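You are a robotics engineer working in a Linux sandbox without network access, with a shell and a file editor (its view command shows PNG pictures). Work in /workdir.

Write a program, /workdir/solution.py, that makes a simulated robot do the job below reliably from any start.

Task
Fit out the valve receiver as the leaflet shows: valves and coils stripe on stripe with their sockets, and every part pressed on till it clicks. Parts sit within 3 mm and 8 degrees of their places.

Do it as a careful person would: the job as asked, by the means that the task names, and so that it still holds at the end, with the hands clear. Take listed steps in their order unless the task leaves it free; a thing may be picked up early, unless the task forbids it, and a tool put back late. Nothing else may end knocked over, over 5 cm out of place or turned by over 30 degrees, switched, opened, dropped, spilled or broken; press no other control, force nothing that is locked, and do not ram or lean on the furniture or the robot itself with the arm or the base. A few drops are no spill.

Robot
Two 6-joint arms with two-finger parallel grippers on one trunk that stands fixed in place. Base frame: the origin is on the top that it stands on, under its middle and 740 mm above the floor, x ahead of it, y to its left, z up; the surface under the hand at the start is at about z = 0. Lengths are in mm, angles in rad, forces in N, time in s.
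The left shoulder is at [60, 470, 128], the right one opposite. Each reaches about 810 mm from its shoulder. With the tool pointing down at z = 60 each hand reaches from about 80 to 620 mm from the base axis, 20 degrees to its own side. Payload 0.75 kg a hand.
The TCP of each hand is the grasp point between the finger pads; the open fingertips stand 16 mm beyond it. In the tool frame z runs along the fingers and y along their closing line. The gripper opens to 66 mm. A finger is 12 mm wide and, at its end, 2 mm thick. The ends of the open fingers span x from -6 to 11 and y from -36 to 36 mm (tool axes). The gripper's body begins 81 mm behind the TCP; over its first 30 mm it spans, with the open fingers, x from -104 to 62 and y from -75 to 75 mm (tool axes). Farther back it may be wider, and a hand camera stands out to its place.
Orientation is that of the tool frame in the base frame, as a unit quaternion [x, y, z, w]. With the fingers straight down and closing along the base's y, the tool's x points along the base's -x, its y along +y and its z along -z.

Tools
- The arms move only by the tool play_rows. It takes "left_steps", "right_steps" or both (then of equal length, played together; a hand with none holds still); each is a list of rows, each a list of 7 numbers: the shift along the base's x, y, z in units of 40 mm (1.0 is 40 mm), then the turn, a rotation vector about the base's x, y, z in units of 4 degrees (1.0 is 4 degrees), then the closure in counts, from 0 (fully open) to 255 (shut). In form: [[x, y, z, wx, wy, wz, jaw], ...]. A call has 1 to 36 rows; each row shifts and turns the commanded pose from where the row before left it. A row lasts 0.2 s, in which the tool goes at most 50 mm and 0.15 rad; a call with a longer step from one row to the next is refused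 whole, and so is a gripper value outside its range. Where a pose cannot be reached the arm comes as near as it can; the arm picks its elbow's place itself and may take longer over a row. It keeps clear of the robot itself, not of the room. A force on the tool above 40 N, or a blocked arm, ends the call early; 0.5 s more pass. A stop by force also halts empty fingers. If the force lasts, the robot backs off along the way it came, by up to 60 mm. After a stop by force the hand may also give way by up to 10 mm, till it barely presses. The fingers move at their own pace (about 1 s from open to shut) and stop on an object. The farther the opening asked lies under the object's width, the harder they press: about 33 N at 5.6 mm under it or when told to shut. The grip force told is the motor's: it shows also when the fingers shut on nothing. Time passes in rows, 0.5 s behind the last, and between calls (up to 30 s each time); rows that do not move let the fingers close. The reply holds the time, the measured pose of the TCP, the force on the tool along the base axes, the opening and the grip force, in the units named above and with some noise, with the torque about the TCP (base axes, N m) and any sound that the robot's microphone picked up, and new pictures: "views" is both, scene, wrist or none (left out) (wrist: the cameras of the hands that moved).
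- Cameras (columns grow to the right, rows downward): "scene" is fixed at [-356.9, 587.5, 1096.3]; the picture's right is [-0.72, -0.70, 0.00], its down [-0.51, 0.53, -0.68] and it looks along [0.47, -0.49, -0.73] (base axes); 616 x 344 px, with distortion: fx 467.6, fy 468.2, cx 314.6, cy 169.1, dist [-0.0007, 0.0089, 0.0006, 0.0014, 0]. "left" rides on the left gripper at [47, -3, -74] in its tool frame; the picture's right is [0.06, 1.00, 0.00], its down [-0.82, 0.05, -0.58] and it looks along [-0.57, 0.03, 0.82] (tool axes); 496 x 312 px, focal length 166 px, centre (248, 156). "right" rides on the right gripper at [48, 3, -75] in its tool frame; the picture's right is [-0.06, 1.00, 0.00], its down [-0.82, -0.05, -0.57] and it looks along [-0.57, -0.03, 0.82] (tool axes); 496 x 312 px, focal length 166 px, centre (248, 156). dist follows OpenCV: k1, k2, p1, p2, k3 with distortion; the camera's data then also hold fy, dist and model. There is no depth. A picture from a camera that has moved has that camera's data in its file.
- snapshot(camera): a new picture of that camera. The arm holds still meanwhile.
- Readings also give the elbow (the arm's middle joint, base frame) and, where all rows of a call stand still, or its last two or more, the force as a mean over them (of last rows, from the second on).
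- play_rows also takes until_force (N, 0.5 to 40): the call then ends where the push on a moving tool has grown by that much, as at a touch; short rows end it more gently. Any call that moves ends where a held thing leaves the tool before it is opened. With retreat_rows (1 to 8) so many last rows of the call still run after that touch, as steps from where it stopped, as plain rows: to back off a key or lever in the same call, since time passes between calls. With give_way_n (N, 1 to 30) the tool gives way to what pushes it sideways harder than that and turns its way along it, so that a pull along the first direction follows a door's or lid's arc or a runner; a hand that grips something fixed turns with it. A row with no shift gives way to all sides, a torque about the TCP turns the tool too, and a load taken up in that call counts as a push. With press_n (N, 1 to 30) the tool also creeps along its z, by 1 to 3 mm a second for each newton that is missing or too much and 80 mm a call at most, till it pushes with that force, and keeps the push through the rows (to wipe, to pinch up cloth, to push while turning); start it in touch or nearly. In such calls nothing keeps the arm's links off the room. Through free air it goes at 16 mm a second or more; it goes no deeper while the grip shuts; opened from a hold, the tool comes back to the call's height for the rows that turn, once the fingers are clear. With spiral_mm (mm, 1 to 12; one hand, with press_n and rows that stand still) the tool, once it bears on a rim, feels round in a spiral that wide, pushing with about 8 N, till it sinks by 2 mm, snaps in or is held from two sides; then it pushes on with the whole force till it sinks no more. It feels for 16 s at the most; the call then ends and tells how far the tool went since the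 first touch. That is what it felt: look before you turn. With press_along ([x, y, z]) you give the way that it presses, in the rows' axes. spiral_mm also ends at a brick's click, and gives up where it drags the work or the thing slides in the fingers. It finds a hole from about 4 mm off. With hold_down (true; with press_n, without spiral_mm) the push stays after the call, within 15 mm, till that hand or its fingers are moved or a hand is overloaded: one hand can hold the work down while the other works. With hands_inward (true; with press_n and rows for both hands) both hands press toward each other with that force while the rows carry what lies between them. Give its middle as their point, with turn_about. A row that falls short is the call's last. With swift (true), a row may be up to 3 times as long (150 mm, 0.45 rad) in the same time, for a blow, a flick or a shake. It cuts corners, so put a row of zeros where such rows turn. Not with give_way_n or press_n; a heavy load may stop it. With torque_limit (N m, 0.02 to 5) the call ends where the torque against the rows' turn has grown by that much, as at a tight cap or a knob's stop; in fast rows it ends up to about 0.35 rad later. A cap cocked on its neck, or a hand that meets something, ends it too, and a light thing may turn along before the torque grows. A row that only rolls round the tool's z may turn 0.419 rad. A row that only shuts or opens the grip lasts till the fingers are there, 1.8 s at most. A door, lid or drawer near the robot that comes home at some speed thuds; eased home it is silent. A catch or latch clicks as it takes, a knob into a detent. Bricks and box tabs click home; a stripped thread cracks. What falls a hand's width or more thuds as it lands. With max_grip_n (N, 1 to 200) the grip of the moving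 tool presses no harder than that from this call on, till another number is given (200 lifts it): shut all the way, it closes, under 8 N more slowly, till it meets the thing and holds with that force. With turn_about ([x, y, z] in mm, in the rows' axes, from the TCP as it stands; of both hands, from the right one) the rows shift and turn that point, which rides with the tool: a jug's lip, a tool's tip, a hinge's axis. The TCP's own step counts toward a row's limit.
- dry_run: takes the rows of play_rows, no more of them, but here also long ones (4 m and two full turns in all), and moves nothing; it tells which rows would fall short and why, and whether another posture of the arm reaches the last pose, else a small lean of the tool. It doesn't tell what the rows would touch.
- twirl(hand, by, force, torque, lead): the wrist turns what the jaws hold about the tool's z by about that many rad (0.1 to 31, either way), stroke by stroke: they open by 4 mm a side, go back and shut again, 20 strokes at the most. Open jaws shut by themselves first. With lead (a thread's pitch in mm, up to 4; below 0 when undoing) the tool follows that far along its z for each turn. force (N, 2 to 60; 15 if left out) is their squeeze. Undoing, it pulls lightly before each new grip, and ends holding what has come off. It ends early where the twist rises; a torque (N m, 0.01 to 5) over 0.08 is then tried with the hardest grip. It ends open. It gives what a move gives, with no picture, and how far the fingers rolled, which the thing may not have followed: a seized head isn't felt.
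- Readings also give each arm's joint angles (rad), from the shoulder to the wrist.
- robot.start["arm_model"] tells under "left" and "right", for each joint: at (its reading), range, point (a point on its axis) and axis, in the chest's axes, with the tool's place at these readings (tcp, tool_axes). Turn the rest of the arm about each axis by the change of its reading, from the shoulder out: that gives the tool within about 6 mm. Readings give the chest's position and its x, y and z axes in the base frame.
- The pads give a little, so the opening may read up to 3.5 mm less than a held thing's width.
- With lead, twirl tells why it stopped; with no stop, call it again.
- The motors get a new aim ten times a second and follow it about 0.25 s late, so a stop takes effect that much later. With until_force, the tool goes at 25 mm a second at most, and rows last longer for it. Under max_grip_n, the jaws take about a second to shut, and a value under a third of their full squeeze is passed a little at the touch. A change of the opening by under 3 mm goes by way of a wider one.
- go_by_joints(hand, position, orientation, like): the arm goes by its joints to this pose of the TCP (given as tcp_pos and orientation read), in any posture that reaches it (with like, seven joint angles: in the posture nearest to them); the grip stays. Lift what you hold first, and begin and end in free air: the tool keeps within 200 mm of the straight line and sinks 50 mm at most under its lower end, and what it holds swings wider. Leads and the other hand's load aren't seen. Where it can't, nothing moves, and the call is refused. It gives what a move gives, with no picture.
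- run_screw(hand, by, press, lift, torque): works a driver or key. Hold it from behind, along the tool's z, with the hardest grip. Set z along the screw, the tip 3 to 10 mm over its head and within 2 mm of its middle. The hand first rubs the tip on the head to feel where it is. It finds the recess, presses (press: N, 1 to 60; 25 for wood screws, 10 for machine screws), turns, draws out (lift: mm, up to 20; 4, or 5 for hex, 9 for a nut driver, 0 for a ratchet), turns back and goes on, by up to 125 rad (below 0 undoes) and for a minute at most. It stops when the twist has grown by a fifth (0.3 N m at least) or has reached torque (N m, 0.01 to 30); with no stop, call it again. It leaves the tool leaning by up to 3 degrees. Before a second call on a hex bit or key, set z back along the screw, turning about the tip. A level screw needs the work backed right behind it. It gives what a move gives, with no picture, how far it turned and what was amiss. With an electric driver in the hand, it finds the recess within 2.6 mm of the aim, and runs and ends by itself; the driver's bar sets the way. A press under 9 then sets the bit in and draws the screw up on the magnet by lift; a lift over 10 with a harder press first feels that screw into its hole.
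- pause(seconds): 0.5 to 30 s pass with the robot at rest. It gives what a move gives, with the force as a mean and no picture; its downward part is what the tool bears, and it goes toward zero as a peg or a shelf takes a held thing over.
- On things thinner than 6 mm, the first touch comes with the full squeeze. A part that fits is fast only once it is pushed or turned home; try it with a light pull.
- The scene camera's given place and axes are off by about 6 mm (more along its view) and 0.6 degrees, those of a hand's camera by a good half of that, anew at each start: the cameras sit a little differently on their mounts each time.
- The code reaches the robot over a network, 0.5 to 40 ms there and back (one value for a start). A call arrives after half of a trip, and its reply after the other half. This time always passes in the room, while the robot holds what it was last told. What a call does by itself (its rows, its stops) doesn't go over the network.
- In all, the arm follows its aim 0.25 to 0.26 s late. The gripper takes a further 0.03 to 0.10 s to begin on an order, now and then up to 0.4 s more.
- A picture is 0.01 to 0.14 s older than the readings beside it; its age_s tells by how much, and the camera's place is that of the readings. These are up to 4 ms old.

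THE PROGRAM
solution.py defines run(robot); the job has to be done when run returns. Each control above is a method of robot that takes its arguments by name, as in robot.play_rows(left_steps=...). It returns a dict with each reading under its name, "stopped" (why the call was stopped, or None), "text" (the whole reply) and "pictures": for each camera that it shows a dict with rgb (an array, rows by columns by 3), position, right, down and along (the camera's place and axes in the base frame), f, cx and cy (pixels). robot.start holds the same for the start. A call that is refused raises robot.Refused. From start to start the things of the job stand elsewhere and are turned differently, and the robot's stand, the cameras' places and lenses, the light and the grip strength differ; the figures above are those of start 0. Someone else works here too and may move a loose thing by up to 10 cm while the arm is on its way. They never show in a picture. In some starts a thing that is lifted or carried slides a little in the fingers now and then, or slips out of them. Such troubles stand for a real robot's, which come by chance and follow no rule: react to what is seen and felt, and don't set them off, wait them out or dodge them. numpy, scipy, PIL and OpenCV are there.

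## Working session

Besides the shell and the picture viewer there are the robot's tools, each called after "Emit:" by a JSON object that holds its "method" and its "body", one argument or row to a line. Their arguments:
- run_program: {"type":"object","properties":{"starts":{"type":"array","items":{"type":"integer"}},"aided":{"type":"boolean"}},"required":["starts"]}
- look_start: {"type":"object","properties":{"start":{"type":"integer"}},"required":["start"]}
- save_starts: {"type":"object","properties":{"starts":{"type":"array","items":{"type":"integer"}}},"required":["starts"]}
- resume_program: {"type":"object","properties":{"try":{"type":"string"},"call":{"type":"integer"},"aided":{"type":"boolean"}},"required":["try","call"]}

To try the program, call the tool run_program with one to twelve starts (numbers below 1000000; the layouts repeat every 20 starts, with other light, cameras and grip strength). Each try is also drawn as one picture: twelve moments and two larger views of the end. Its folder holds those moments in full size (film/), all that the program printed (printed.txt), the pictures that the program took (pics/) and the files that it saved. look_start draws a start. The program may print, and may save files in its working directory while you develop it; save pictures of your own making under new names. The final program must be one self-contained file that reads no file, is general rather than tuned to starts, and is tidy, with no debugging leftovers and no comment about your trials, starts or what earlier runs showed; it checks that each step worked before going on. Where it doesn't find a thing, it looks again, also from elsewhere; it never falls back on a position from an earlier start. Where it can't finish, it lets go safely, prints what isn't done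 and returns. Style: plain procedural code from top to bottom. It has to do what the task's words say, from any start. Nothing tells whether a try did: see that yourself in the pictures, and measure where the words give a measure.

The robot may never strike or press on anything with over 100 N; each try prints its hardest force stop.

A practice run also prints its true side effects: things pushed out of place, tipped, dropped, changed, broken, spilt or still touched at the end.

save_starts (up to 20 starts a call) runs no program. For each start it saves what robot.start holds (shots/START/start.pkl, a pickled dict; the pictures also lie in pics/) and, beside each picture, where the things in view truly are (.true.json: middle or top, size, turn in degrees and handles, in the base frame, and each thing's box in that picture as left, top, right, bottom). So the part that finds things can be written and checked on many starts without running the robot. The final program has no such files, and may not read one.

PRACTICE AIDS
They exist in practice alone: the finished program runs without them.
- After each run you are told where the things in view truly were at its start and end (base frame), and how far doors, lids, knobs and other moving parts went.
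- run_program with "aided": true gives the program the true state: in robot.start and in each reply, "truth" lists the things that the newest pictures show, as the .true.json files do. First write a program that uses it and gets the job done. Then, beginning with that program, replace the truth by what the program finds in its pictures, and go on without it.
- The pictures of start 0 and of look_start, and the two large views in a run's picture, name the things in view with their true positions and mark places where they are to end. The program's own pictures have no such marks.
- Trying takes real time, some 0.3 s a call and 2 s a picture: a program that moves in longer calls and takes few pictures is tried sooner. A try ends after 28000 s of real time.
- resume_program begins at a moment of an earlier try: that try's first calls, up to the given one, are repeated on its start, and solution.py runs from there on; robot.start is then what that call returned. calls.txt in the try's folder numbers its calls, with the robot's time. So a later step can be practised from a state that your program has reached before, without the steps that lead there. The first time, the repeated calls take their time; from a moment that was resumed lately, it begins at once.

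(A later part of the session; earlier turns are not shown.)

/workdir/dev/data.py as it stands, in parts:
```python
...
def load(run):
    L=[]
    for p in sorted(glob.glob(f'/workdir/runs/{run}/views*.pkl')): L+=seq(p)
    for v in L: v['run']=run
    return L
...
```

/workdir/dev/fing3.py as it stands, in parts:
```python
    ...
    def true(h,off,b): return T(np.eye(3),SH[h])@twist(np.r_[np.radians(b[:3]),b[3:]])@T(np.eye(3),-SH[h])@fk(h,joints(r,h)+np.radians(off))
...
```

```bash
cd /workdir; sed -n 1560,2000p solution.py
```

```text
        for found in world.parts[known:]:
            if np.linalg.norm(middle_of(found) - place) < 10:
                found.trusted, found.failures = True, part.failures
        world.missing += others


# ---------------------------------------------------------------- getting to know the place

ROBOT_BODY = [cone(0, 0, 0, 900, 45, 45, (40, 42, 55))] + [
    cone(x, y, 0, top, radius, radius, (35, 35, 36)) for x, y, _ in SHOULDERS.values()
    for top, radius in ((25, 105), (130, 70))]
OUT_OF_BOUNDS = [box(745, 900, -900, 900, 0, 400), box(-200, 900, -900, -640, 0, 400), box(-200, 900, 640, 900, 0, 400)]
BEHIND_BOARD = np.array([190, 0, 0])


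def scene_pixels(picture, points):
    x, y, z = ((points - picture["position"]) @ picture[axis] for axis in ("right", "down", "along"))
    return np.stack([x / z * picture["f"] + picture["cx"], y / z * picture["fy"] + picture["cy"]], -1)


def scene_agreement(picture, image, solids, m, shifts):
    """For each shift of the solids from m, how well their colours correlate with the scene camera's picture."""
    solids, origin = placed(m, solids), picture["position"]
    corners = unit(np.vstack([skin(s, 1000) for s in solids]) - origin)
    axes = np.array([picture["right"], picture["down"], picture["along"]])
    slopes = (corners @ axes[:2].T) / (corners @ axes[2:].T)
    grid = np.meshgrid(*np.linspace(slopes.min(0) - 0.02, slopes.max(0) + 0.02, 48).T, [1])
    rays = unit(np.dstack(grid).reshape(-1, 3) @ axes)
    depth, index, colours, _ = cast(solids, origin, rays)
    widened = cv2.dilate(np.where(index < 0, 0, depth).reshape(48, 48), np.ones((5, 5))).ravel()
    points = (origin + rays * np.where(index < 0, widened, depth)[:, None])[widened > 0]
    expected = log_colour(np.where(index[:, None] < 0, TABLE[0].top, colours))[widened > 0]
    seen = sample(image, scene_pixels(picture, points + shifts[:, None]))
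    expected, seen = (3 * logs - 2.5 * logs.mean(-1, keepdims=True) for logs in (expected, seen))
    expected, seen = (unit((logs - logs.mean(-2, keepdims=True)).reshape(logs.shape[:-2] + (-1,)))
                      for logs in (expected, seen))
    return seen @ expected


def find_in_scene(picture, solids, middle, spread):
    """The pose on the table, about middle, at which the solids agree best with the scene picture, and how well."""
    matrix = np.array([[picture["f"], 0, picture["cx"]], [0, picture["fy"], picture["cy"]], [0, 0, 1]])
    image = log_colour(cv2.undistort(picture["rgb"], matrix, np.array(picture["dist"], float)))
    best = (-1, shift(*middle, 0))
    for reach, step, turns in ((spread, 20, np.arange(-64, 65, 8)), (24, 6, np.arange(-8, 9, 2)),
                               (8, 2, np.arange(-2, 2.1, 0.5))):
        offsets = np.arange(-reach, reach + 1, step)
        shifts, start, best = np.dstack(np.meshgrid(offsets, offsets, [0])).reshape(-1, 3), best[1], (-1, None)
        for m in start @ pose(rz(np.radians(turns))):
            scores = scene_agreement(picture, cv2.GaussianBlur(image, (0, 0), 0.5 + step / 10), solids, m, shifts)
            best = max(best, (scores.max(), shift(*shifts[scores.argmax()]) @ m), key=lambda pair: pair[0])
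    return best


def leaflet_steps(m, forwards, sideways):
    """The leaflet at m as a flight of steps for the height map, with this much to spare forwards and sideways."""
    return placed(m, [box(-forwards, 193, -210 - sideways, 210 + sideways, 0, 4)] + [
        box(8 + 0.51 * z - forwards, 193, -210 - sideways, 210 + sideways, 0, z + 8) for z in range(0, 262, 8)])


def find_leaflet(views):
    """The pose behind the receiver at which the views show paper just within the leaflet's outline and not round it."""
    sides = [apply(LEAFLET[1].pose, [(0, y * sign, z) for z in range(-140, -20, 10) for sign in (-1, 1)])
             for y in (203, 217)]
    inside, outside = (np.vstack([rim, [(x, y, 3) for y in range(-200, 201, 20)]]) for rim, x in zip(sides, (6, -7)))
    places = BEHIND_BOARD + np.dstack(np.meshgrid(np.arange(-30, 31, 3), np.arange(-80, 81, 4), [0])).reshape(-1, 3)
    poses = (world.board @ pose(rz(np.radians([-2, 0, 2]))[:, None], places)).reshape(-1, 4, 4)
    paper = [np.exp(-unlikeness(view.balanced, np.array(PAPER), 0.75, 1.45, 1, 0.04))[..., None] for view in views]
    scores = fused(views, paper, apply(poses, inside))[0] - fused(views, paper, apply(poses, outside))[0]
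    return poses[scores.mean((1, 2)).argmax()]


def map_room(leaflet_solids, clutter=np.zeros(MAP_SIZE, np.float32)):
    world.heights = with_solids(clutter, world.receiver + ROBOT_BODY + OUT_OF_BOUNDS + leaflet_solids)


def clutter_heights(views):
    """How high the things may be that lie round the board, or that may lie where the views do not reach."""
    floor = floor_between(MAP_CORNER, MAP_CORNER + CELL * np.array(MAP_SIZE))
    heights = np.clip(1.8 * (clutter_depth(views, floor) - PITCH), 0, UNKNOWN_HEIGHT) * (floor[..., 2] < BOARD_TOP / 2)
    return cv2.resize(np.float32(heights), MAP_SIZE[::-1])


def meet_receiver(hand):
    """Looks at the receiver until two views agree on it, which calibrates the arm. Tells whether they did."""
    agreed, unlearnt, ground = 0, (hand.errors, hand.covariance), wary_terrain()
    park(other_hand(hand), ground)
    landmarks = apply(world.board, [(x, y, SOCKET_TOP) for x in range(-90, 91, 30) for y in range(-150, 151, 30)])
    for _, m in choose_views([hand], ground + 50, landmarks + 50 * UP, 5):
        if travel(hand, ground, m):
            quality = look(hand).quality
            agreed = agreed + 1 if quality > 0.28 else 0
            if not agreed:
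                hand.errors, hand.covariance = unlearnt
            if agreed == 2:
                return True
    return False


def get_to_know_the_place():
    """Finds the receiver, calibrates the arms on it, and finds what lies round it. Tells whether that worked."""
    picture = robot.start["pictures"]["scene"]
    for _ in range(3):
        world.board = find_in_scene(picture, receiver_solids(), (380, 0), 240)[1]
        world.receiver = placed(world.board, receiver_solids())
        map_room(leaflet_steps(world.board @ shift(*BEHIND_BOARD), 30, 80))
        for side in SHOULDERS:
            world.hands[side] = new_hand(side)
            draw_in(world.hands[side])
        if all(meet_receiver(hand) for hand in world.hands.values()):
            break
        for hand in world.hands.values():
            park(hand, wary_terrain())
        picture = robot.snapshot(camera="scene")["pictures"]["scene"]
    else:
        return False
    views = survey(*work_area(), 18)
    for view in views:
        view.camera = tool_at(view.hand, view.joints) @ mount(view.hand)
        set_against(view)
    leaflet = find_leaflet(views)
    world.fixtures = placed(leaflet, LEAFLET) + ROBOT_BODY
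    for view in views:
        set_against(view)
    map_room(leaflet_steps(leaflet, 3, 8), clutter_heights(views))
    take_in(views, *work_area())
    return True


# ---------------------------------------------------------------- planning grasps and regrasps

HEADINGS = np.arange(0, 360, 15)
SPINS = pose(rz(np.radians(HEADINGS)))
SLANTS = (-122, -110, -100, -80, -71, -62, -45, -25, 0, 12, 22, 32, 42, 52, 62, 68, 74, 82, 94, 102, 110, 122, 138)
SKEWS, ROLLS = (0, -14, 14, -27, 27, -36, 36), (0, -9, 9, -16, 16, -27, 27)
NEVER = 1000.0
ROOM_COST = np.array([NEVER, 20, 7, 3, 1, 0])
WIDE, NARROW = 18.0, 7.0
PAD = np.array([4.0, 0, 16])


def grasp_set(kind):
    """The tool's poses in the part's frame, by heading and by slant and height, and what each of the latter costs."""
    poses, choices = [], []
    skin_points = np.vstack([skin(s, 3) for s in kind.hull])
    for height, width in kind.holds:
        for slant in SLANTS:
            sine, cosine = np.abs([np.sin(np.radians(slant)), np.cos(np.radians(slant))])
            beyond = np.clip((kind.bite - 6 * cosine) / sine, -1, 3 + 6 * sine ** 2) if sine > 0.5 else 3
            m = pose(leaning(90, slant), UP * height) @ shift(*UP * beyond - PAD)
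            x, y, z = apply(inverse(m), skin_points).T
            low, high, gap = (np.interp(-z, -FINGER[:, 0], FINGER[:, i]) for i in (1, 2, 3))
            pinched = (z < 16) & (x > low) & (x < high) & (np.abs(y) > width / 2 + gap + 1.1)
            if not pinched.any() and distance(HAND_BODY, np.c_[x, y, z]).min() > 9:
                poses.append(pose(rz(-np.pi / 2)) @ m)
                choices.append((slant, height, width))
    slant, height, width = np.array(choices).T
    cost = 2.5 * (slant < 0) + 1.0 * (np.abs(slant) > 100) + 5.0 * (height > 90) + np.zeros((len(HEADINGS), 1))
    flat_on = (HEADINGS[:, None] % 180 == 0) & (kind.turn_step == 90)
    cost += NEVER * (HEADINGS[:, None] % kind.turn_step != 0) + 15 * flat_on
    width = np.where(flat_on, 2 * kind.lying, width)
    return Record(poses=SPINS[:, None] @ np.array(poses), height=height, width=width, cost=cost)


def access_cost(hands, ground, kind, poses, width, lift=38):
    """What it costs each of the hands to come down on these tool poses from lift above, round a part this wide."""
    costs = np.full((len(hands),) + poses.shape[:-2], NEVER)
    level = (np.abs(poses[..., 2, 1]) < (0.55 if kind.turn_step < 90 else 0.3)) & (poses[..., 2, 2] < -0.1)
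    some, width = poses[level], np.broadcast_to(width, level.shape)[level]
    found = np.zeros((len(hands), len(some))) + 16 * some[:, 2, 1] ** 2
    for cost, hand in zip(found, hands):
        q, above = joints_for(hand, some), joints_for(hand, raised(some, lift))
        spare = np.minimum(leeway(q), leeway(above))
        smooth = np.abs(above - q).max(-1) < 0.3 + lift / 150
        clear = margins_kept(ground, forearm_points(hand, q), 50) == len(MARGINS)
        cost += np.where((spare > 0.02) & smooth & clear, 14 * np.maximum(0.25 - spare, 0), NEVER)
        cost += 0.6 * np.abs(q[:, 3]) + 0.2 * np.abs(q[:, 5]) + 1.5 * np.maximum(1.2 - q[:, 2], 0)
    usable = (found < NEVER).any(0)
    some, width = some[usable], width[usable]
    room = ROOM_COST[hand_room(ground, some, width + WIDE)]
    tight = room > 3
    room[tight] = np.minimum(room[tight], 3 + ROOM_COST[hand_room(ground, raised(some[tight], 0.45 * kind.bite),
                                                                  width[tight] + NARROW)])
    found[:, usable] += room
    costs[:, level] = np.minimum(found, NEVER)
    return costs


def passing_width(kind, m, width):
    """The width that the fingers must clear on their way down to a grip this wide on a part at m."""
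    return np.where(lies(m), width, kind.widest)


def seat_poses(part, seat):
    """The poses of the part's frame in which it sits rightly in this seat."""
    return seat @ pose(rz(-part.stripe)) @ SPINS[::part.kind.symmetry // 15]


def fitting_cost(hands, ground, kind, poses, seat):
    """What it costs to fit a part that is held with the tool at these poses: low, slanted, in sight of the stripe."""
    slant = np.degrees(np.arctan2(-poses[..., 2, 0], -poses[..., 2, 2]))
    height = apply(poses, PAD)[..., 2] - seat[2, 3]
    cost = 0.08 * np.abs(slant - kind.best_slant) + 0.12 * np.abs(height - kind.best_height) + NEVER * (slant < -8)
    if kind.stripe:
        aside = np.degrees(np.arccos(np.clip(poses[..., :3, 1] @ -seat[:3, 0], -1, 1)))
        cost = cost + (aside / 32) ** 2 + NEVER * (aside > 56)
    return np.minimum(cost + access_cost(hands, ground, kind, poses, kind.widest - 6, kind.entry + 32), NEVER)


def free_spots(ground, radius, count):
    """Flat places of this radius beside the chassis, well spread and as roomy as can be."""
    heights = np.ascontiguousarray(ground[..., 0])
    disc = cv2.getStructuringElement(cv2.MORPH_ELLIPSE, (2 * int(radius / CELL) + 1,) * 2)
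    flat = (cv2.dilate(heights, disc) - cv2.erode(heights, disc) < 1) & (heights < BOARD_TOP + 1)
    room = cv2.distanceTransform(np.uint8(heights < BOARD_TOP + 4), cv2.DIST_L2, 3) * CELL
    places = np.dstack(np.meshgrid(np.arange(-240, 150, 10), np.arange(-320, 321, 10))).reshape(-1, 2)
    places, handy = places + world.board[:2, 3], -0.05 * np.abs(places[:, 0] + 110)
    merit = np.where(height_at(flat, places), np.minimum(height_at(room, places), 75), 0) + handy
    spots = []
    while len(spots) < count and merit.max() > radius:
        best = places[merit.argmax()]
        spots.append(np.r_[best, height_at(heights, best)])
        merit[np.linalg.norm(places - best, axis=1) < 75] = 0
    return spots


def resting_poses(ground, kind):
    """Poses in which a part of this kind can be put down, and for each a cost by its spin about its own axis."""
    poses, costs = [], []
    if kind.stripe:
        rings = apply(world.board, [(x, y, RING_FOOT) for x, y in RINGS])
        poses += [shift(*ring) for ring in rings if height_at(ground, ring)[MARGINS.index(24) + 1] < RING_TOP + 1]
    elif kind.pins < 1:
        poses += [shift(*spot) for spot in free_spots(ground, 24, 12)]
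    costs += [np.full(len(HEADINGS), 8.0)] * len(poses)
    for spot in free_spots(ground, kind.widest / 2 + 20, 5) if kind.length > kind.widest else ():
        for heading in np.radians(HEADINGS[::3]):
            m = pose(rz(heading) @ rx(np.pi / 2), spot + UP * kind.lying) @ shift(0, 0, -kind.length / 2)
            if np.abs(height_at(ground, apply(m, kind.points))[:, :4] - spot[2]).max() < 1:
                poses.append(m)
                costs.append(np.where(HEADINGS % (180 if kind.turn_step == 90 else 15), NEVER, 13.0))
    return np.array(poses).reshape(-1, 4, 4), np.array(costs).reshape(-1, len(HEADINGS))


def make_plan(part, seat, ground):
    """What it costs to get the part into the seat from each grasp: at once, and by putting it down on the way."""
    kind, hands, spins = part.kind, list(world.hands.values()), np.arange(len(HEADINGS))
    grasps = grasp_set(kind)
    fitting = fitting_cost(hands, ground, kind, seat_poses(part, seat)[0] @ grasps.poses, seat)
    fitting = np.min([np.roll(fitting, -k, 1) for k in spins[::kind.symmetry // 15]], 0)
    rests, rest_costs = resting_poses(ground, kind)
    access = [access_cost(hands, ground, kind, m @ grasps.poses, passing_width(kind, m, grasps.width)) for m in rests]
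    access = np.float32(access).reshape((-1,) + fitting.shape)[:, :, (spins[:, None] + spins) % len(spins)]
    by_resting = NEVER
    for _ in range(3):
        held = np.float32(np.minimum(fitting, by_resting) + grasps.cost)
        resting = np.minimum((access + held[:, None]).min((1, 3, 4)), 80)
        if kind.stripe:
            resting = 0.5 * resting + 0.25 * (np.roll(resting, 1, 1) + np.roll(resting, -1, 1))
        resting = resting + rest_costs
        by_resting = (access + np.float32(resting)[:, None, :, None, None]).min((0, 2), initial=NEVER)
    return Record(grasps=grasps, fitting=fitting, by_resting=by_resting, rests=rests, resting=resting, seat=seat,
                  ground=ground, stripe=part.stripe)


def approaches(part, grasps):
    """The tool's poses from which the fingers, as they shut, turn the part into each grasp, the width that they must
    clear, and the cost: squarely, askew to a crystal or a lying part, or rolled over a lying crystal."""
    middles, upward, boxy = pose(position=np.outer(grasps.height, UP)), part.pose[2, :3], part.kind.turn_step == 90
    for roll in ROLLS if boxy and lies(part.pose) else ROLLS[:1]:
        for skew in SKEWS if boxy or lies(part.pose) else SKEWS[:1]:
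            lift = upward * 0.22 * abs(roll) * (abs(upward[0]) < 0.15)
            askew = pose(turn(upward * np.radians(skew)) @ rz(np.radians(roll)), lift)
            width = passing_width(part.kind, part.pose, grasps.width) / np.cos(np.radians(skew)) + 0.15 * abs(skew)
            cost = 0.25 * abs(skew) + 8 * (abs(skew) > 30) + 0.25 * abs(roll) + 4 * np.linalg.norm(lift)
            yield middles @ askew @ inverse(middles) @ grasps.poses, width, cost


def choose_grasp(part, plan, ground, may_fit):
    """The best way to begin: its cost, its hand, the tool's pose in the part's frame, and the part's width there.
    Where there is no other, the part is taken by the very tips of the fingers."""
    hands, grasps, kind = list(world.hands.values()), plan.grasps, part.kind
    onward = grasps.cost + np.minimum(plan.by_resting, plan.fitting + NEVER * (not may_fit))
    for side, grasp in part.failures:
        onward[list(world.hands).index(side)] += 6 * np.exp(-np.abs(grasps.poses - grasp)[..., :3, :3].sum((-1, -2)))
    best = Record(cost=np.inf)
    for shallower, penalty in ((0, 0), (0.35 * kind.bite, 35)):
        for poses, width, cost in approaches(part, grasps):
            if onward.min() + penalty + cost < best.cost:
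                costs = access_cost(hands, ground, kind, raised(part.pose @ poses, shallower), width)
                costs += onward + penalty + cost
                hand, heading, choice = np.unravel_index(costs.argmin(), costs.shape)
                at = (heading, choice)
                if costs.min() < best.cost:
                    best = Record(cost=costs.min(), hand=hands[hand], approach=poses[at], passing=width[at],
                                  grasp=grasps.poses[at], width=grasps.width[at])
    return best


def choose_target(hand, plan, may_fit):
    """The best way on with the part in the hand: its cost, the pose to bring it to, and whether that is its seat."""
    part, grasp, ground = hand.held, inverse(hand.grip), plan.ground
    seats, rests = seat_poses(part, plan.seat), (plan.rests[:, None] @ SPINS).reshape(-1, 4, 4)
    fitting = fitting_cost([hand], ground, part.kind, seats @ grasp, plan.seat)[0] + NEVER * (not may_fit)
    resting = access_cost([hand], ground, part.kind, rests @ grasp, part.kind.widest)[0] + plan.resting.ravel()
    targets = np.concatenate([seats, rests])
    costs = np.r_[fitting, resting] + np.linalg.norm(targets[:, :3, 3] - tool(hand)[:3, 3], axis=1) / 400
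    return Record(cost=costs.min(), pose=targets[costs.argmin()], fits=costs.argmin() < len(seats))


# ---------------------------------------------------------------- picking up, putting down and pressing home

TOUCH, STEADY_PULL = 6.0, 26.0
# where to try for a hole next, forwards and sideways from where it is seen
SEARCH = ((0, 0), (0, 0), (2.5, 0), (-2.5, 0), (0, 1.5), (0, -1.5))


def offset(hand, aim):
    """How the held part, or else the tool, lies against where the tool's pose aim would put it."""
    return difference(tool(hand) @ hand.grip, aim @ hand.grip)


def come_down(hand, goal, tolerance, sway=5.0):
    """Brings the tool over goal within the tolerance, a little above it. Tells whether that worked."""
    for attempt in range(6):
        if not swoop(hand, raised(goal, 4 if attempt else 8), sway):
            return False
        off = offset(hand, goal)
        if max(np.hypot(*off[3:5]) / tolerance, off[5] / 14, np.linalg.norm(off[:3]) / 0.03) < 1 + 0.2 * attempt:
            return True
    return False


def lower(hand, goal, slack):
    """Goes on down to within slack of goal's height, unless something bears the hand. Returns the height left."""
    above = offset(hand, goal)[5]
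    for _ in range(14):
        if above < slack:
            break
        if above > 28:
            step = 12
            slide(hand, raised(goal, above - step), 6.0)
        else:
            step = np.clip(0.8 * above, 2.5, 6)
            nudge(hand, [move(-UP * step / 2)] * 2 + [STILL])
        before, above = above, offset(hand, goal)[5]
        if push(hand) > TOUCH and before - above < 0.6 * step or world.reading["stopped"]:
            break
    return above


def rock(hand, step, radius, twist):
    """Nudges the held part by step while its foot goes round a circle and it twists about the upright."""
    a = np.radians(np.arange(0, 360, 60))
    circle = np.c_[0 * a, 0 * a, twist * np.sin(a), radius * np.cos(a), radius * np.sin(a), 0 * a]
    nudge(hand, np.diff(np.vstack([STILL, circle, STILL]), axis=0) + step / 7,
          turn_about=list(tool(hand)[:3, :3] @ hand.grip[:3, 3]))


def bearing(hand, force):
    """The step about the held part's foot by which the soft arm pulls it upwards with this much more force."""
    slope = jacobian(hand.side, read_joints(hand))
    slope[3:] += np.cross(slope[:3].T, tool(hand)[:3, :3] @ hand.grip[:3, 3]).T
    return slope @ (slope[5] * force / JOINT_STIFFNESS)


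def bear(hand, start, force, radius):
    """Pulls upwards with this much more force while keeping the part in line with start. Returns the step made."""
    step = bearing(hand, force) - 0.4 * offset(hand, start) * [1, 1, 1, 1, 1, 0]
    rock(hand, step, radius, 0.025 * radius)
    return step


def feel_in(hand, aim, inside):
    """Lowers the held part, and rubs it round lightly if it is borne too soon. Tells whether it got below inside."""
    lower(hand, aim, min(inside - 2, 4))
    for rub in range(3):
        off = offset(hand, aim)
        if off[5] < inside or off[5] > 28 or world.clicked:
            break
        step = bearing(hand, np.clip(push(hand) - TOUCH - 1, -3, 3)) - off * [0.5, 0.5, 0, 0.7, 0.7, 0]
        rock(hand, step, 2 + rub, 0.07 + 0.035 * rub)
    return offset(hand, aim)[5] < inside


def push_home(hand, force, radius):
    """Rocks the part down until it clicks or the push is this hard, and eases off again."""
    start, strain = tool(hand), 0
    for _ in range(7):
        if world.clicked or push(hand) > force or offset(hand, start)[5] < -12 or world.reading["stopped"]:
            break
        strain += bear(hand, start, -3.5, radius)
    if push(hand) > TOUCH / 2:
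        rock(hand, offset(hand, start) - strain + bearing(hand, 2), 0, 0)


def shift_up(hand, height):
    """Moves the opened fingers this far up along the part."""
    start = tool(hand)
    for _ in range(5):
        if offset(hand, start)[5] < height:
            bear(hand, start, 3, 0)


def press_on(hand, aim):
    """Pushes the part home, taking a fresh grip after each push; a low grip is moved up, as the fingertips may rest on
    the socket. Tells whether the part clicked and stayed so when let go."""
    seated, width = aim @ hand.grip, opening(hand) + 6.5
    for force in (12, 15, 20):
        push_home(hand, force, 1.5)
        set_opening(hand, width)
        if world.clicked:
            return True
        if apply(inverse(seated) @ tool(hand), PAD)[2] < hand.held.kind.best_height + 1:
            shift_up(hand, 3)
        set_opening(hand, 0)
        hand.grip = inverse(tool(hand)) @ seated
        if opening(hand) < width - 12:
            break
    return False


def lift_off(hand):
    """Draws the gripped part upwards, and if it is caught, out with a steady pull that is too weak to lift the board.
    Tells whether it came free."""
    start, strain = tool(hand), move(20 * UP)
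    nudge(hand, [strain / 2] * 2 + [STILL])
    for _ in range(22):
        if offset(hand, start)[5] > 4 and push(hand) > -13 or world.reading["stopped"]:
            return True
        strain += bear(hand, start, np.clip(push(hand) + STEADY_PULL, -8, 8), 0)
        if push(hand) < 6 - STEADY_PULL:
            take_reply(robot.pause(seconds=8))
    rock(hand, offset(hand, start) - strain, 0, 0)
    return False


def roomiest(ground, kind, m, width):
    """The opening, and the tool's pose at or just above m, that leave the fingers the most room."""
    options = [(min(width + more, FULL_OPENING), raised(m, lift * kind.bite), penalty + 3 * lift + 40 * (lift > 0.5))
               for more, penalty in ((32, 0), (WIDE, 0.7), (12, 2.2), (NARROW, 5))
```

```bash
cd /workdir; sed -n 2000,2400p solution.py
```

```text
               for more, penalty in ((32, 0), (WIDE, 0.7), (12, 2.2), (NARROW, 5))
               for lift in (0, 0.15, 0.3, 0.45, 0.8)]
    costs = np.array([ROOM_COST[hand_room(ground, goal, gap)] + penalty for gap, goal, penalty in options])
    return options[costs.argmin() if costs.min() < NEVER else -2][:2]


def look_before(hand, ground, m):
    """Takes the open hand to where its camera overlooks the grasp m. Tells whether it got there."""
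    poses = [raised(m @ shift(10, 0, -back), lift) for lift in (0, 25, 50) for back in (60, 85)]
    poses = np.concatenate([poses, tool_at(hand, ladder(hand, joints_for(hand, m))[3:])])
    good = (leeway(joints_for(hand, poses)) > 0.01) & (hand_room(ground, poses, FULL_OPENING) >= 4)
    hand.jaw = 0.0
    return good.any() and travel(hand, ground, poses[good.argmax()])


def still_there(part, hand):
    """Looks at the part. Tells whether it lies about as it was thought to."""
    before = part.pose
    part.lost = not see_part(part, look(hand)) and not part.trusted
    change = difference(part.pose, before)
    return not part.lost and np.linalg.norm(change[3:]) < 9 and np.linalg.norm(change[:3]) < 0.3


def let_go(hand, width, away=None):
    """Opens the fingers and lifts the hand clear, by way of the pose away if one is given."""
    part = hand.held
    set_opening(hand, width)
    hand.held, hand.grip, part.hand, part.views = None, np.eye(4), None, []
    if away is not None:
        slide(hand, away, 8.0)
    rise(hand, terrain())


def lose(hand):
    """Lets go of a part that has slipped out of the fingers or will not stay as it is, to be looked for."""
    part = hand.held
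    part.pose, part.lost = tool(hand) @ hand.grip, True
    part.pose[2, 3] = 0
    let_go(hand, FULL_OPENING)


def check_grip(hand):
    """Looks how the part lies in the fingers. Returns the view, or None if the part has slipped out."""
    view = look(hand)
    narrowest = min(2 * hand.held.kind.lying, *(width for _, width in hand.held.kind.holds))
    if opening(hand) < 0.4 * narrowest or world.reading[hand.side + "_grasp_force"] < 8:
        lose(hand)
        return None
    view.shows_part = see_grip(hand, view)
    return view


def pick_up(part, choice):
    """Grips the part and lifts it. Tells whether it hangs in the fingers."""
    hand, ground = choice.hand, terrain([part])
    width, goal = roomiest(ground, part.kind, part.pose @ choice.approach, choice.passing)
    hand.jaw = jaw_count(width)
    if not travel(hand, terrain(), raised(goal, 28)) or not still_there(part, hand):
        return False
    width, goal = roomiest(ground, part.kind, part.pose @ choice.approach, choice.passing)
    hand.jaw, part.trusted = jaw_count(width), False
    sway = 5 if lies(part.pose) else np.clip((width - choice.passing) / 2 - 5, 0, 5)
    near = come_down(hand, goal, 1.8, sway) or (np.abs(offset(hand, goal)[3:]) < [3, 3, 10]).all()
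    if not near or lower(hand, goal, 1) + (goal - part.pose @ choice.approach)[2, 3] > 1 + 0.9 * part.kind.bite:
        rise(hand, terrain())
        return False
    grip = inverse(choice.grasp) @ choice.approach @ inverse(tool(hand)) @ part.pose
    set_opening(hand, 0)
    hand.held, part.hand = part, hand
    hand.grip = shift(0, -apply(grip, apply(choice.grasp, PAD) * UP)[1], 0) @ grip
    if not choice.width - 6 < opening(hand) < choice.width + 4 or not lift_off(hand):
        let_go(hand, width)
        return False
    rise(hand, ground)
    return check_grip(hand) is not None


def line_up(hand, ground, view, poses, entry, tolerance):
    """Brings the held part just over the nearest of these poses. Returns the tool's pose that would put it there, going
    by the view, or None if it cannot be done."""
    nearest = poses[((tool(hand) @ hand.grip)[:3, :3] * poses[:, :3, :3]).sum((1, 2)).argmax()]
    aim = tool_at(hand, view.joints) @ inverse(frame_of(view, True)) @ nearest @ inverse(hand.grip)
    free = hand_room(ground, raised(aim, 6), opening(hand)) > 0 and leeway(joints_for(hand, aim)) > -0.02
    sure = view.shows_part or not entry
    return aim if free and sure and come_down(hand, raised(aim, entry + 2), tolerance) else None


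def put_down(hand, ground, m):
    """Sets the held part down in the pose m, which may be in a ring. Tells whether that worked."""
    part, entry = hand.held, 0 if lies(m) else height_at(ground[..., 0], m[:3, 3]) - m[2, 3]
    if not travel(hand, ground, raised(m, entry + 24) @ inverse(hand.grip)):
        return False
    for _ in range(3):
        view = check_grip(hand)
        aim = view and line_up(hand, ground, view, m[None], entry, 1.5 if entry else 4)
        if aim is None:
            return False
        if (not entry or feel_in(hand, aim, 6)) and lower(hand, aim, 1) < (5 if entry else 9):
            part.pose = shift(*offset(hand, aim)[3:5] * (not entry), 0) @ m
            let_go(hand, roomiest(ground, part.kind, aim, part.kind.widest)[0])
            return True
        slide(hand, raised(aim, entry + 18), 8.0)
    return False


def lay_aside(hand):
    """Sets the held part down on any free place, however it lies in the fingers."""
    ground = terrain()
    points = np.vstack([apply(hand.grip, hand.held.kind.points), finger_points(FULL_OPENING)])
    for spot in free_spots(ground, 40, 10):
        for heading in (0, 45, -45, 90, -90):
            m = pose(leaning(heading, 0), spot + UP * points[:, 2].max())
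            if hand_room(ground, raised(m, 2), FULL_OPENING) > 2 and travel(hand, ground, raised(m, 20)):
                swoop(hand, raised(m, 12), 0)
                lower(hand, m, 1)
                return lose(hand)
    lose(hand)


def way_out(hand):
    """The opening, and the tool's pose a little up and back, by which the fingers leave the held part with the least
    risk of brushing it or, worse, a neighbour."""
    ground, m, options = terrain(), tool(hand), []
    own, others = placed(hand.held.pose, hand.held.kind.hull), part_solids()
    for back in (0, 12, 24, 36):
        step = back * np.cross(UP, m[:3, 1]) + 20 * UP
        path = pose(position=np.vstack([np.linspace(0, step, 9), np.linspace(step, step + 72 * UP, 13)])) @ m
        for width in np.minimum(opening(hand) + np.array([0, 4, 8, 13, 19, 26]), FULL_OPENING):
            points = apply(path, finger_points(width)).reshape(-1, 3)
            own_gap, gap = (distance(solids, points).reshape(len(path), -1).min(1) for solids in (own, others))
            risk = 20 * np.exp(-own_gap / 2.5) + 80 * np.exp(-gap / 4) + 20 * (hand_room(ground, path, width) < 2)
            options.append((risk.mean() + 0.02 * back + NEVER * (line_path(hand, m, path[8]) is None), width, path[8]))
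    return min(options, key=lambda option: option[0])[1:]


def leave_seated(hand, seated):
    """Lets go of the part that has been pressed home, and looks whether it stays in this pose."""
    part = hand.held
    part.pose = seated
    width, away = way_out(hand)
    let_go(hand, width, away)
    see_part(part, look(hand))
    if np.linalg.norm(middle_of(part) - apply(seated, UP * part.kind.length / 2)) < 7:
        part.pose, part.seated = seated, True


def press_home(hand, ground, seat):
    """Fits the held part into its seat and lets go of it, or else keeps it in the hand."""
    part, kind, barred = hand.held, hand.held.kind, 0
    poses = seat_poses(part, seat) @ inverse(hand.grip)
    easiest = poses[fitting_cost([hand], ground, kind, poses, seat)[0].argmin()]
    if not travel(hand, ground, raised(easiest, kind.entry + 22)):
        return
    for forwards, sideways in SEARCH:
        view = check_grip(hand)
        if view is None or kind.stripe and not stripe_seen(part):
            return
        across = tool(hand)[:3, 1] * [1, 1, 0]
        place = shift(*sideways * across + forwards * np.cross(across, UP)) @ seat
        aim = line_up(hand, ground, view, seat_poses(part, place), kind.entry, 1.0)
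        if aim is None:
            return
        world.clicked = False
        seated = pose((aim @ hand.grip)[:3, :3], seat[:3, 3])
        if feel_in(hand, aim, min(kind.entry - 3.5, 7.5)):
            if press_on(hand, aim):
                return leave_seated(hand, seated)
            if not lift_off(hand):
                return lose(hand)
        barred += offset(hand, aim)[5] > 60
        slide(hand, raised(aim, kind.entry + 18), 8.0)
        if barred == 2:  # only the closed end of a can is borne so high
            hand.grip = hand.grip @ end_for_end(kind)
            return


def touch_top(part):
    """Sets the shut fingertips of a hand on top of the part. Returns the hand and how far below that top it met
    anything, or None if no hand gets there."""
    hands, above, leans = list(world.hands.values()), middle_of(part) + 200 * UP, np.array([0, 12, 25, 38])
    top = above - UP * cast(placed(part.pose, part.kind.hull), above, -UP[None])[0][0]
    poses = pose(leaning(HEADINGS[:, None], leans), top) @ shift(-6, 0, -16)
    costs = access_cost(hands, terrain([part]), part.kind, poses, -NARROW, 52) + 0.06 * leans
    index, heading, lean = np.unravel_index(costs.argmin(), costs.shape)
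    hand, goal = hands[index], poses[heading, lean]
    park(other_hand(hand), terrain())
    hand.jaw = jaw_count(2)
    if costs.min() >= NEVER or not travel(hand, terrain(), raised(goal, 40)):
        return None
    look(hand)
    if not come_down(hand, raised(goal, 4), 2.0):
        rise(hand, terrain())
        return None
    return hand, 14 - lower(hand, raised(goal, -14), 1)


def press_again():
    """If a part was heard to pop out, presses on those that a hand was then near, until one clicks."""
    seated = [part for part in world.parts if part.seated]
    covered = [part.pose[:2, 3] for part in seated if part.kind.pins == 0]
    bare = [part for part in seated if not part.kind.stripe
            or all(np.linalg.norm(part.pose[:2, 3] - place) > 5 for place in covered)]
    if world.latched < len(seated):
        bare.sort(key=lambda part: np.linalg.norm(world.last_pop[:, :2] - part.pose[:2, 3], axis=1).min())
    for part in bare[:6]:
        touch = world.latched < sum(other.seated for other in seated) and touch_top(part)
        if touch:
            hand, sunk = touch
            world.clicked = world.latched >= len(seated)
            if sunk > 9:
                part.seated, part.lost = False, True
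            else:
                push_home(hand, 14, 0)
            rise(hand, terrain())
    world.latched = sum(part.seated for part in seated)


def drag_out(part):
    """Draws a part that cannot be gripped towards open ground, under the shut fingertips."""
    ground, points, ways = terrain([part]), apply(part.pose, part.kind.points), SPINS[:, :3, 0] * 32
    passed = points + np.array([0.3, 0.6, 1])[:, None, None, None] * ways[:, None]
    climb = (height_at(ground[..., 0], passed) - passed[..., 2]).max((0, 2)).clip(0)
    reach = np.min([np.linalg.norm(middle_of(part) + ways - at, axis=1) for at in SHOULDERS.values()], 0)
    room = margins_kept(ground, passed[-1], -2) - climb - reach / 100
    touch = touch_top(part)
    if touch:
        nudge(touch[0], [move(ways[room.argmax()] / 10)] * 10, press_n=5, press_along=[0, 0, -1])
        rise(touch[0], terrain())
    part.lost, part.failures = True, []


# ---------------------------------------------------------------- the job

STUCK = 70.0


def seat_of(step):
    _, place, height = STEPS[step]
    return world.board @ pose(rz(-np.pi / 2), (*place, height))


def steps_for(part):
    return [step for step, (name, _, _) in enumerate(STEPS) if name == part.kind.name]


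def loose_parts():
    return [part for part in world.parts if not part.seated and not part.lost]


def carry_on(hand, plan, may_fit):
    """Brings the held part to its seat or, failing that, to a resting place."""
    part = hand.held
    if abs(wrap(part.stripe - plan.stripe)) > 0.2:
        plan = make_plan(part, plan.seat, plan.ground)
    for _ in range(5):
        target = choose_target(hand, plan, may_fit and (stripe_seen(part) or not part.kind.stripe))
        if target.cost >= NEVER:
            break
        if target.fits:
            press_home(hand, terrain(), plan.seat)
            may_fit = False
        elif not put_down(hand, terrain(), target.pose):
            plan.resting[np.linalg.norm(plan.rests[:, :3, 3] - target.pose[:3, 3], axis=1) < 1] += 20
        if not hand.held or check_grip(hand) is None:
            return
    lay_aside(hand)


def move_part(part, plan, may_fit):
    """Picks the part up once, and fits it or puts it down where it is better placed."""
    choice = choose_grasp(part, plan, terrain([part]), may_fit)
    hand = choice.hand
    park(other_hand(hand), terrain())
    if look_before(hand, terrain(), part.pose @ choice.approach):
        if not still_there(part, hand):
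            return
        if may_fit and abs(wrap(part.stripe - plan.stripe)) > 0.2 and part.second_thoughts < 3:
            part.second_thoughts += 1
            return
        part.second_thoughts = 0
        if pick_up(part, choice):
            part.failures = []
            return carry_on(hand, plan, may_fit)
    part.failures.append((hand.side, choice.grasp))


def clear_ahead(step):
    """Moves those parts out that will be hard to get at once the parts before them are fitted."""
    for _ in range(5):
        find_lost()
        urgent, blocked = [], []
        for part in loose_parts():
            last = steps_for(part)[-1]
            fitted = [s for k in range(step, last) for s in placed(seat_of(k), KINDS[STEPS[k][0]].hull)]
            later = terrain([other for other in loose_parts() if steps_for(other)[-1] <= last], fitted)
            grasps = grasp_set(part.kind)
            if not fitted or access_cost(list(world.hands.values()), later, part.kind, part.pose @ grasps.poses,
                                         passing_width(part.kind, part.pose, grasps.width)).min() < 4:
                continue
            plan = make_plan(part, seat_of(last), terrain([part], fitted))
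            cost = choose_grasp(part, plan, terrain([part]), False).cost
            later_cost = choose_grasp(part, plan, later, True).cost
            if cost < min(later_cost - 3, NEVER):
                urgent.append((cost, part, plan))
            elif later_cost > STUCK:
                blocked.append((part, plan, choose_grasp(part, plan, terrain([part]), True).cost))
        cost, part, plan = min(urgent, key=lambda option: option[0], default=(NEVER, None, None))
        if part and (cost < STUCK or not make_room(part, plan, cost)):
            move_part(part, plan, False)
        elif not part and not any(make_room(*option) for option in blocked):
            return


def make_room(part, plan, cost):
    """Moves a neighbour away if that makes the part much easier to take. Tells whether there was one."""
    place = part.pose[:3, 3]
    near = [other for other in loose_parts() if other is not part and np.linalg.norm(other.pose[:3, 3] - place) < 190]
    near.sort(key=lambda other: np.linalg.norm(other.pose[:3, 3] - place))
    for group in [[other] for other in near] + [near]:
        if choose_grasp(part, plan, terrain([part] + group), True).cost < min(cost - 14, STUCK):
            for other in group:
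                ground = terrain([other], [cone(place[0], place[1], 0, 100, 90, 90)])
                other_plan = make_plan(other, seat_of(steps_for(other)[-1]), ground)
                if choose_grasp(other, other_plan, terrain([other]), False).cost < STUCK:
                    move_part(other, other_plan, False)
                    return True
    return False


def is_done(step):
    return any(part.seated and step in steps_for(part) and np.linalg.norm((part.pose - seat_of(step))[:2, 3]) < 5
               for part in world.parts)


def fit_step(step):
    """Fits one part of the leaflet."""
    setbacks = 0
    for _ in range(24):
        if is_done(step) or setbacks > 4:
            return
        find_lost()
        for part in loose_parts():
            square_to_stripe(part)
        options = [(choose_grasp(part, plan, plan.ground, True).cost, part, plan) for part in loose_parts()
                   if step in steps_for(part) for plan in [make_plan(part, seat_of(step), terrain([part]))]]
        cost, part, plan = min(options, key=lambda option: option[0], default=(NEVER, None, None))
        if part is None:
            setbacks += 2
            search_everywhere()
        elif cost > 30 and make_room(part, plan, cost):
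            continue
        elif cost < NEVER and len(part.failures) < 4:
            move_part(part, plan, True)
        elif part.trusted or part.failures:
            setbacks += 1
            drag_out(part)
        else:
            setbacks += 1
            part.lost = True


def fit_out():
    """Takes the leaflet's steps in order, and again those that are then not done. No can goes over an empty socket."""
    for step in 2 * list(range(len(STEPS))):
        beneath = [earlier for earlier in range(step) if STEPS[earlier][1] == STEPS[step][1]]
        if not is_done(step) and all(is_done(earlier) for earlier in beneath):
            clear_ahead(step)
            fit_step(step)
            press_again()


def run(given_robot):
    global robot
    robot = given_robot
    take_reply(robot.start)
    try:
        if get_to_know_the_place():
            fit_out()
    except robot.Refused as refusal:
        print("The robot refused a call:", refusal)
    for hand in world.hands.values():
        if hand.held:
            lay_aside(hand)
        park(hand, terrain())
    undone = [name for step, (name, _, _) in enumerate(STEPS) if not is_done(step)]
    print("Not fitted: " + ", ".join(undone) if undone else "Every part is pressed home.")
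```

```bash
cd /workdir; ls shots | tr '\n' ' '; echo; ls shots/7 shots/7/pics; python3 - <<'E' | head -60
import json,glob
f=sorted(glob.glob('/workdir/shots/7/**/*scene*.true.json',recursive=True))[0]
d=json.load(open(f))
print(type(d))
for t in (d if isinstance(d,list) else d.get('things',d)):
    print(str(t)[:220])
E
grep -n "def run" -A 20 src/90_run.py; cat dev/final.py | head -60
```

```text
0 1 10 100 11 12 13 14 15 16 17 18 19 2 200 210 212 214 218 219 220 230 232 234 238 239 240 250 252 258 260 270 278 290 3 4 5 6 7 8 9 
shots/7:
pics
start.pkl

shots/7/pics:
000_left.json
000_left.png
000_left.true.json
000_right.json
000_right.png
000_right.true.json
000_scene.json
000_scene.png
000_scene.true.json
<class 'dict'>
{'name': 'small valve', 'centre': [183.0, -43.0, 41.0], 'size': [30.0, 30.0, 82.0], 'yaw': -48.0, 'tilt': 0, 'foot_top_z': [0.0, 82.0], 'box': [331, 172, 341, 191]}
{'name': 'small valve', 'centre': [222.0, 184.0, 24.0], 'size': [30.0, 30.0, 82.0], 'yaw': 140.0, 'tilt': 91, 'foot_top_z': [8.0, 40.0], 'box': [282, 237, 309, 256]}
{'name': 'tall valve', 'centre': [239.0, -168.0, 30.0], 'size': [42.0, 45.0, 112.0], 'yaw': 64.0, 'tilt': 84, 'foot_top_z': [3.0, 56.0], 'box': [318, 140, 345, 161]}
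{'name': 'black metal valve', 'centre': [489.0, -271.0, 25.0], 'size': [32.0, 32.0, 84.0], 'yaw': -77.0, 'tilt': 95, 'foot_top_z': [3.0, 47.0], 'box': [263, 104, 287, 117]}
{'name': 'red coil', 'centre': [524.0, 9.0, 24.0], 'size': [33.0, 33.0, 80.0], 'yaw': 118.0, 'tilt': 91, 'foot_top_z': [6.0, 41.0], 'box': [220, 161, 242, 172]}
{'name': 'green coil', 'centre': [184.0, -272.0, 40.0], 'size': [33.0, 33.0, 80.0], 'yaw': -45.0, 'tilt': 0, 'foot_top_z': [0.0, 80.0], 'box': [352, 117, 364, 139]}
{'name': 'blue crystal', 'centre': [352.0, -397.0, 8.0], 'size': [21.0, 10.0, 39.0], 'yaw': -3.0, 'tilt': 69, 'foot_top_z': [-4.0, 20.0], 'box': [320, 94, 328, 105]}
{'name': 'yellow crystal', 'centre': [490.0, -335.0, 14.0], 'size': [21.0, 10.0, 39.0], 'yaw': 131.0, 'tilt': 90, 'foot_top_z': [9.0, 19.0], 'box': [277, 98, 288, 104]}
{'name': 'screening can', 'centre': [497.0, 158.0, 56.0], 'size': [42.0, 42.0, 93.0], 'yaw': 178.0, 'tilt': 0, 'foot_top_z': [9.0, 102.0], 'box': [199, 187, 221, 216]}
{'name': 'fluted knob', 'centre': [171.0, 77.0, 11.0], 'size': [30.0, 30.0, 21.0], 'yaw': 130.0, 'tilt': 0, 'foot_top_z': [0.0, 21.0], 'box': [321, 216, 331, 228]}
{'name': 'screening can', 'centre': [520.0, 74.0, 56.0], 'size': [42.0, 42.0, 93.0], 'yaw': 120.0, 'tilt': 0, 'foot_top_z': [9.0, 102.0], 'box': [207, 163, 228, 191]}
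{'name': 'fluted knob', 'centre': [291.0, 175.0, 20.0], 'size': [30.0, 30.0, 21.0], 'yaw': 26.0, 'tilt': 0, 'foot_top_z': [9.0, 30.0], 'box': [269, 230, 280, 242]}
{'name': 'orange t-shirt', 'centre': [278.0, 398.0, 51.0], 'corners': [[162.0, 332.0, 21.0], [307.0, 282.0, 27.0], [397.0, 408.0, 41.0], [264.0, 525.0, 5.0]], 'top_z': 150.0, 'own_corners': [[279.0, 484.0, 1.0], [250.0, 
{'name': 'green t-shirt', 'centre': [328.0, -518.0, 42.0], 'corners': [[180.0, -532.0, 7.0], [356.0, -640.0, 21.0], [431.0, -506.0, 40.0], [281.0, -399.0, 5.0]], 'top_z': 152.0, 'own_corners': [[292.0, -397.0, 2.0], [195
{'name': 'grey caddy', 'centre': [319.0, 688.0, 21.0], 'size': [184.0, 368.0, 42.0], 'yaw': -90.0, 'tilt': 0, 'foot_top_z': [0.0, 42.0]}
{'name': 'receiver chassis', 'centre': [374.0, -64.0, 65.0], 'size': [290.0, 176.0, 112.0], 'yaw': -90.0, 'tilt': 0, 'foot_top_z': [9.0, 121.0], 'box': [234, 106, 323, 209]}
146:def run(given_robot):
147-    global robot
148-    robot = given_robot
149-    take_reply(robot.start)
150-    try:
151-        if get_to_know_the_place():
152-            fit_out()
153-    except robot.Refused as refusal:
154-        print("The robot refused a call:", refusal)
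155-    for hand in world.hands.values():
156-        if hand.held:
157-            lay_aside(hand)
158-        park(hand, terrain())
159-    undone = [name for step, (name, _, _) in enumerate(STEPS) if not is_done(step)]
160-    print("Not fitted: " + ", ".join(undone) if undone else "Every part is pressed home.")
# builds the tidy solution (no logging) into the given path and reports style problems
import glob,re,ast,sys,builtins,collections
s=''.join(open(f).read() for f in sorted(glob.glob('/workdir/src/*.py')))
s=s.replace('def note(*words):\n    pass\n\n\n','')
s=re.sub(r'^ +note\(.*\)\n','',s,flags=re.M)
s=re.sub(r'\n{4,}','\n\n\n',s).rstrip()+'\n'
assert 'note(' not in s
open(sys.argv[1],'w').write(s);tree=ast.parse(s)
for i,l in enumerate(s.split('\n'),1):
    if len(l)>120 or l!=l.rstrip(): print('long',i,len(l),l.strip()[:60])
loads=collections.Counter(n.id for n in ast.walk(tree) if isinstance(n,ast.Name) and isinstance(n.ctx,ast.Load))
top=set()
for n in tree.body:
    names=[n.name] if isinstance(n,ast.FunctionDef) else [x.id for t in n.targets for x in ast.walk(t) if isinstance(x,ast.Name)] if isinstance(n,ast.Assign) else []
    top|=set(names)
    for k in names:
        if not loads[k] and k!='run': print('unused',k)
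for n in tree.body:
    if isinstance(n,ast.FunctionDef):
        L={x.id for x in ast.walk(n) if isinstance(x,ast.Name) and isinstance(x.ctx,ast.Load)}
        St={x.id for x in ast.walk(n) if isinstance(x,ast.Name) and isinstance(x.ctx,ast.Store)}|{a.arg for x in ast.walk(n) if isinstance(x,ast.arguments) for a in x.args+[y for y in(x.vararg,x.kwarg) if y]}|{x.name for x in ast.walk(n) if isinstance(x,(ast.FunctionDef,ast.ExceptHandler)) and x is not n and x.name}
        for k in St-L-{'_','robot'}: print('unused local',n.name,k)
        for k in L-St-top-set(dir(builtins))-{'np','cv2','Record'}: print('undefined',n.name,k)
        for k in (St&top)-{'robot'}: print('shadows',n.name,k)
attrs=collections.Counter(n.attr for n in ast.walk(tree) if isinstance(n,ast.Attribute) and isinstance(n.ctx,ast.Load))
for n in ast.walk(tree):
    if isinstance(n,ast.Call) and getattr(n.func,'id','')in('Record','dict'):
        for k in n.keywords:
            if k.arg and not attrs[k.arg]: print('unused field',k.arg)
print(s.count('\n'),'lines')
```

Emit:
{"method": "look_start", "body": {
  "start": 13
}}

```text
time: 0.0
left_tcp_pos: [333.5, 114.3, 249.7]
left_orientation: [0.002, 1.0, 0.006, -0.005]
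left_ft_force: [0.3, -0.4, 0.2]
left_ft_torque: [0.03, 0.0, 0.01]
left_gripper_width: 66.1
left_grasp_force: 0.1
left_joint angles: [0.915, 0.347, 0.0, 1.025, 0.0, 1.785, 0.909]
left_elbow: [154.4, 345.4, 391.6]
right_tcp_pos: [290.5, -202.0, 307.1]
right_orientation: [-0.003, 1.0, -0.005, -0.004]
right_ft_force: [-0.7, -1.0, 0.5]
right_ft_torque: [0.04, -0.04, -0.02]
right_gripper_width: 66.1
right_grasp_force: 0.0
right_joint angles: [0.86, 0.024, 0.0, 1.276, 0.0, 1.855, 0.855]
right_elbow: [104.2, -418.1, 424.1]
chest position: [0.0, -0.0, 127.8]
chest axes: [[1.0, 0.0004, 0.0], [-0.0004, 1.0, 0.0], [0.0, 0.0, 1.0]]
pictures: runs/031_start13/pics/000_scene.png, runs/031_start13/pics/000_right.png, runs/031_start13/pics/000_left.png
```

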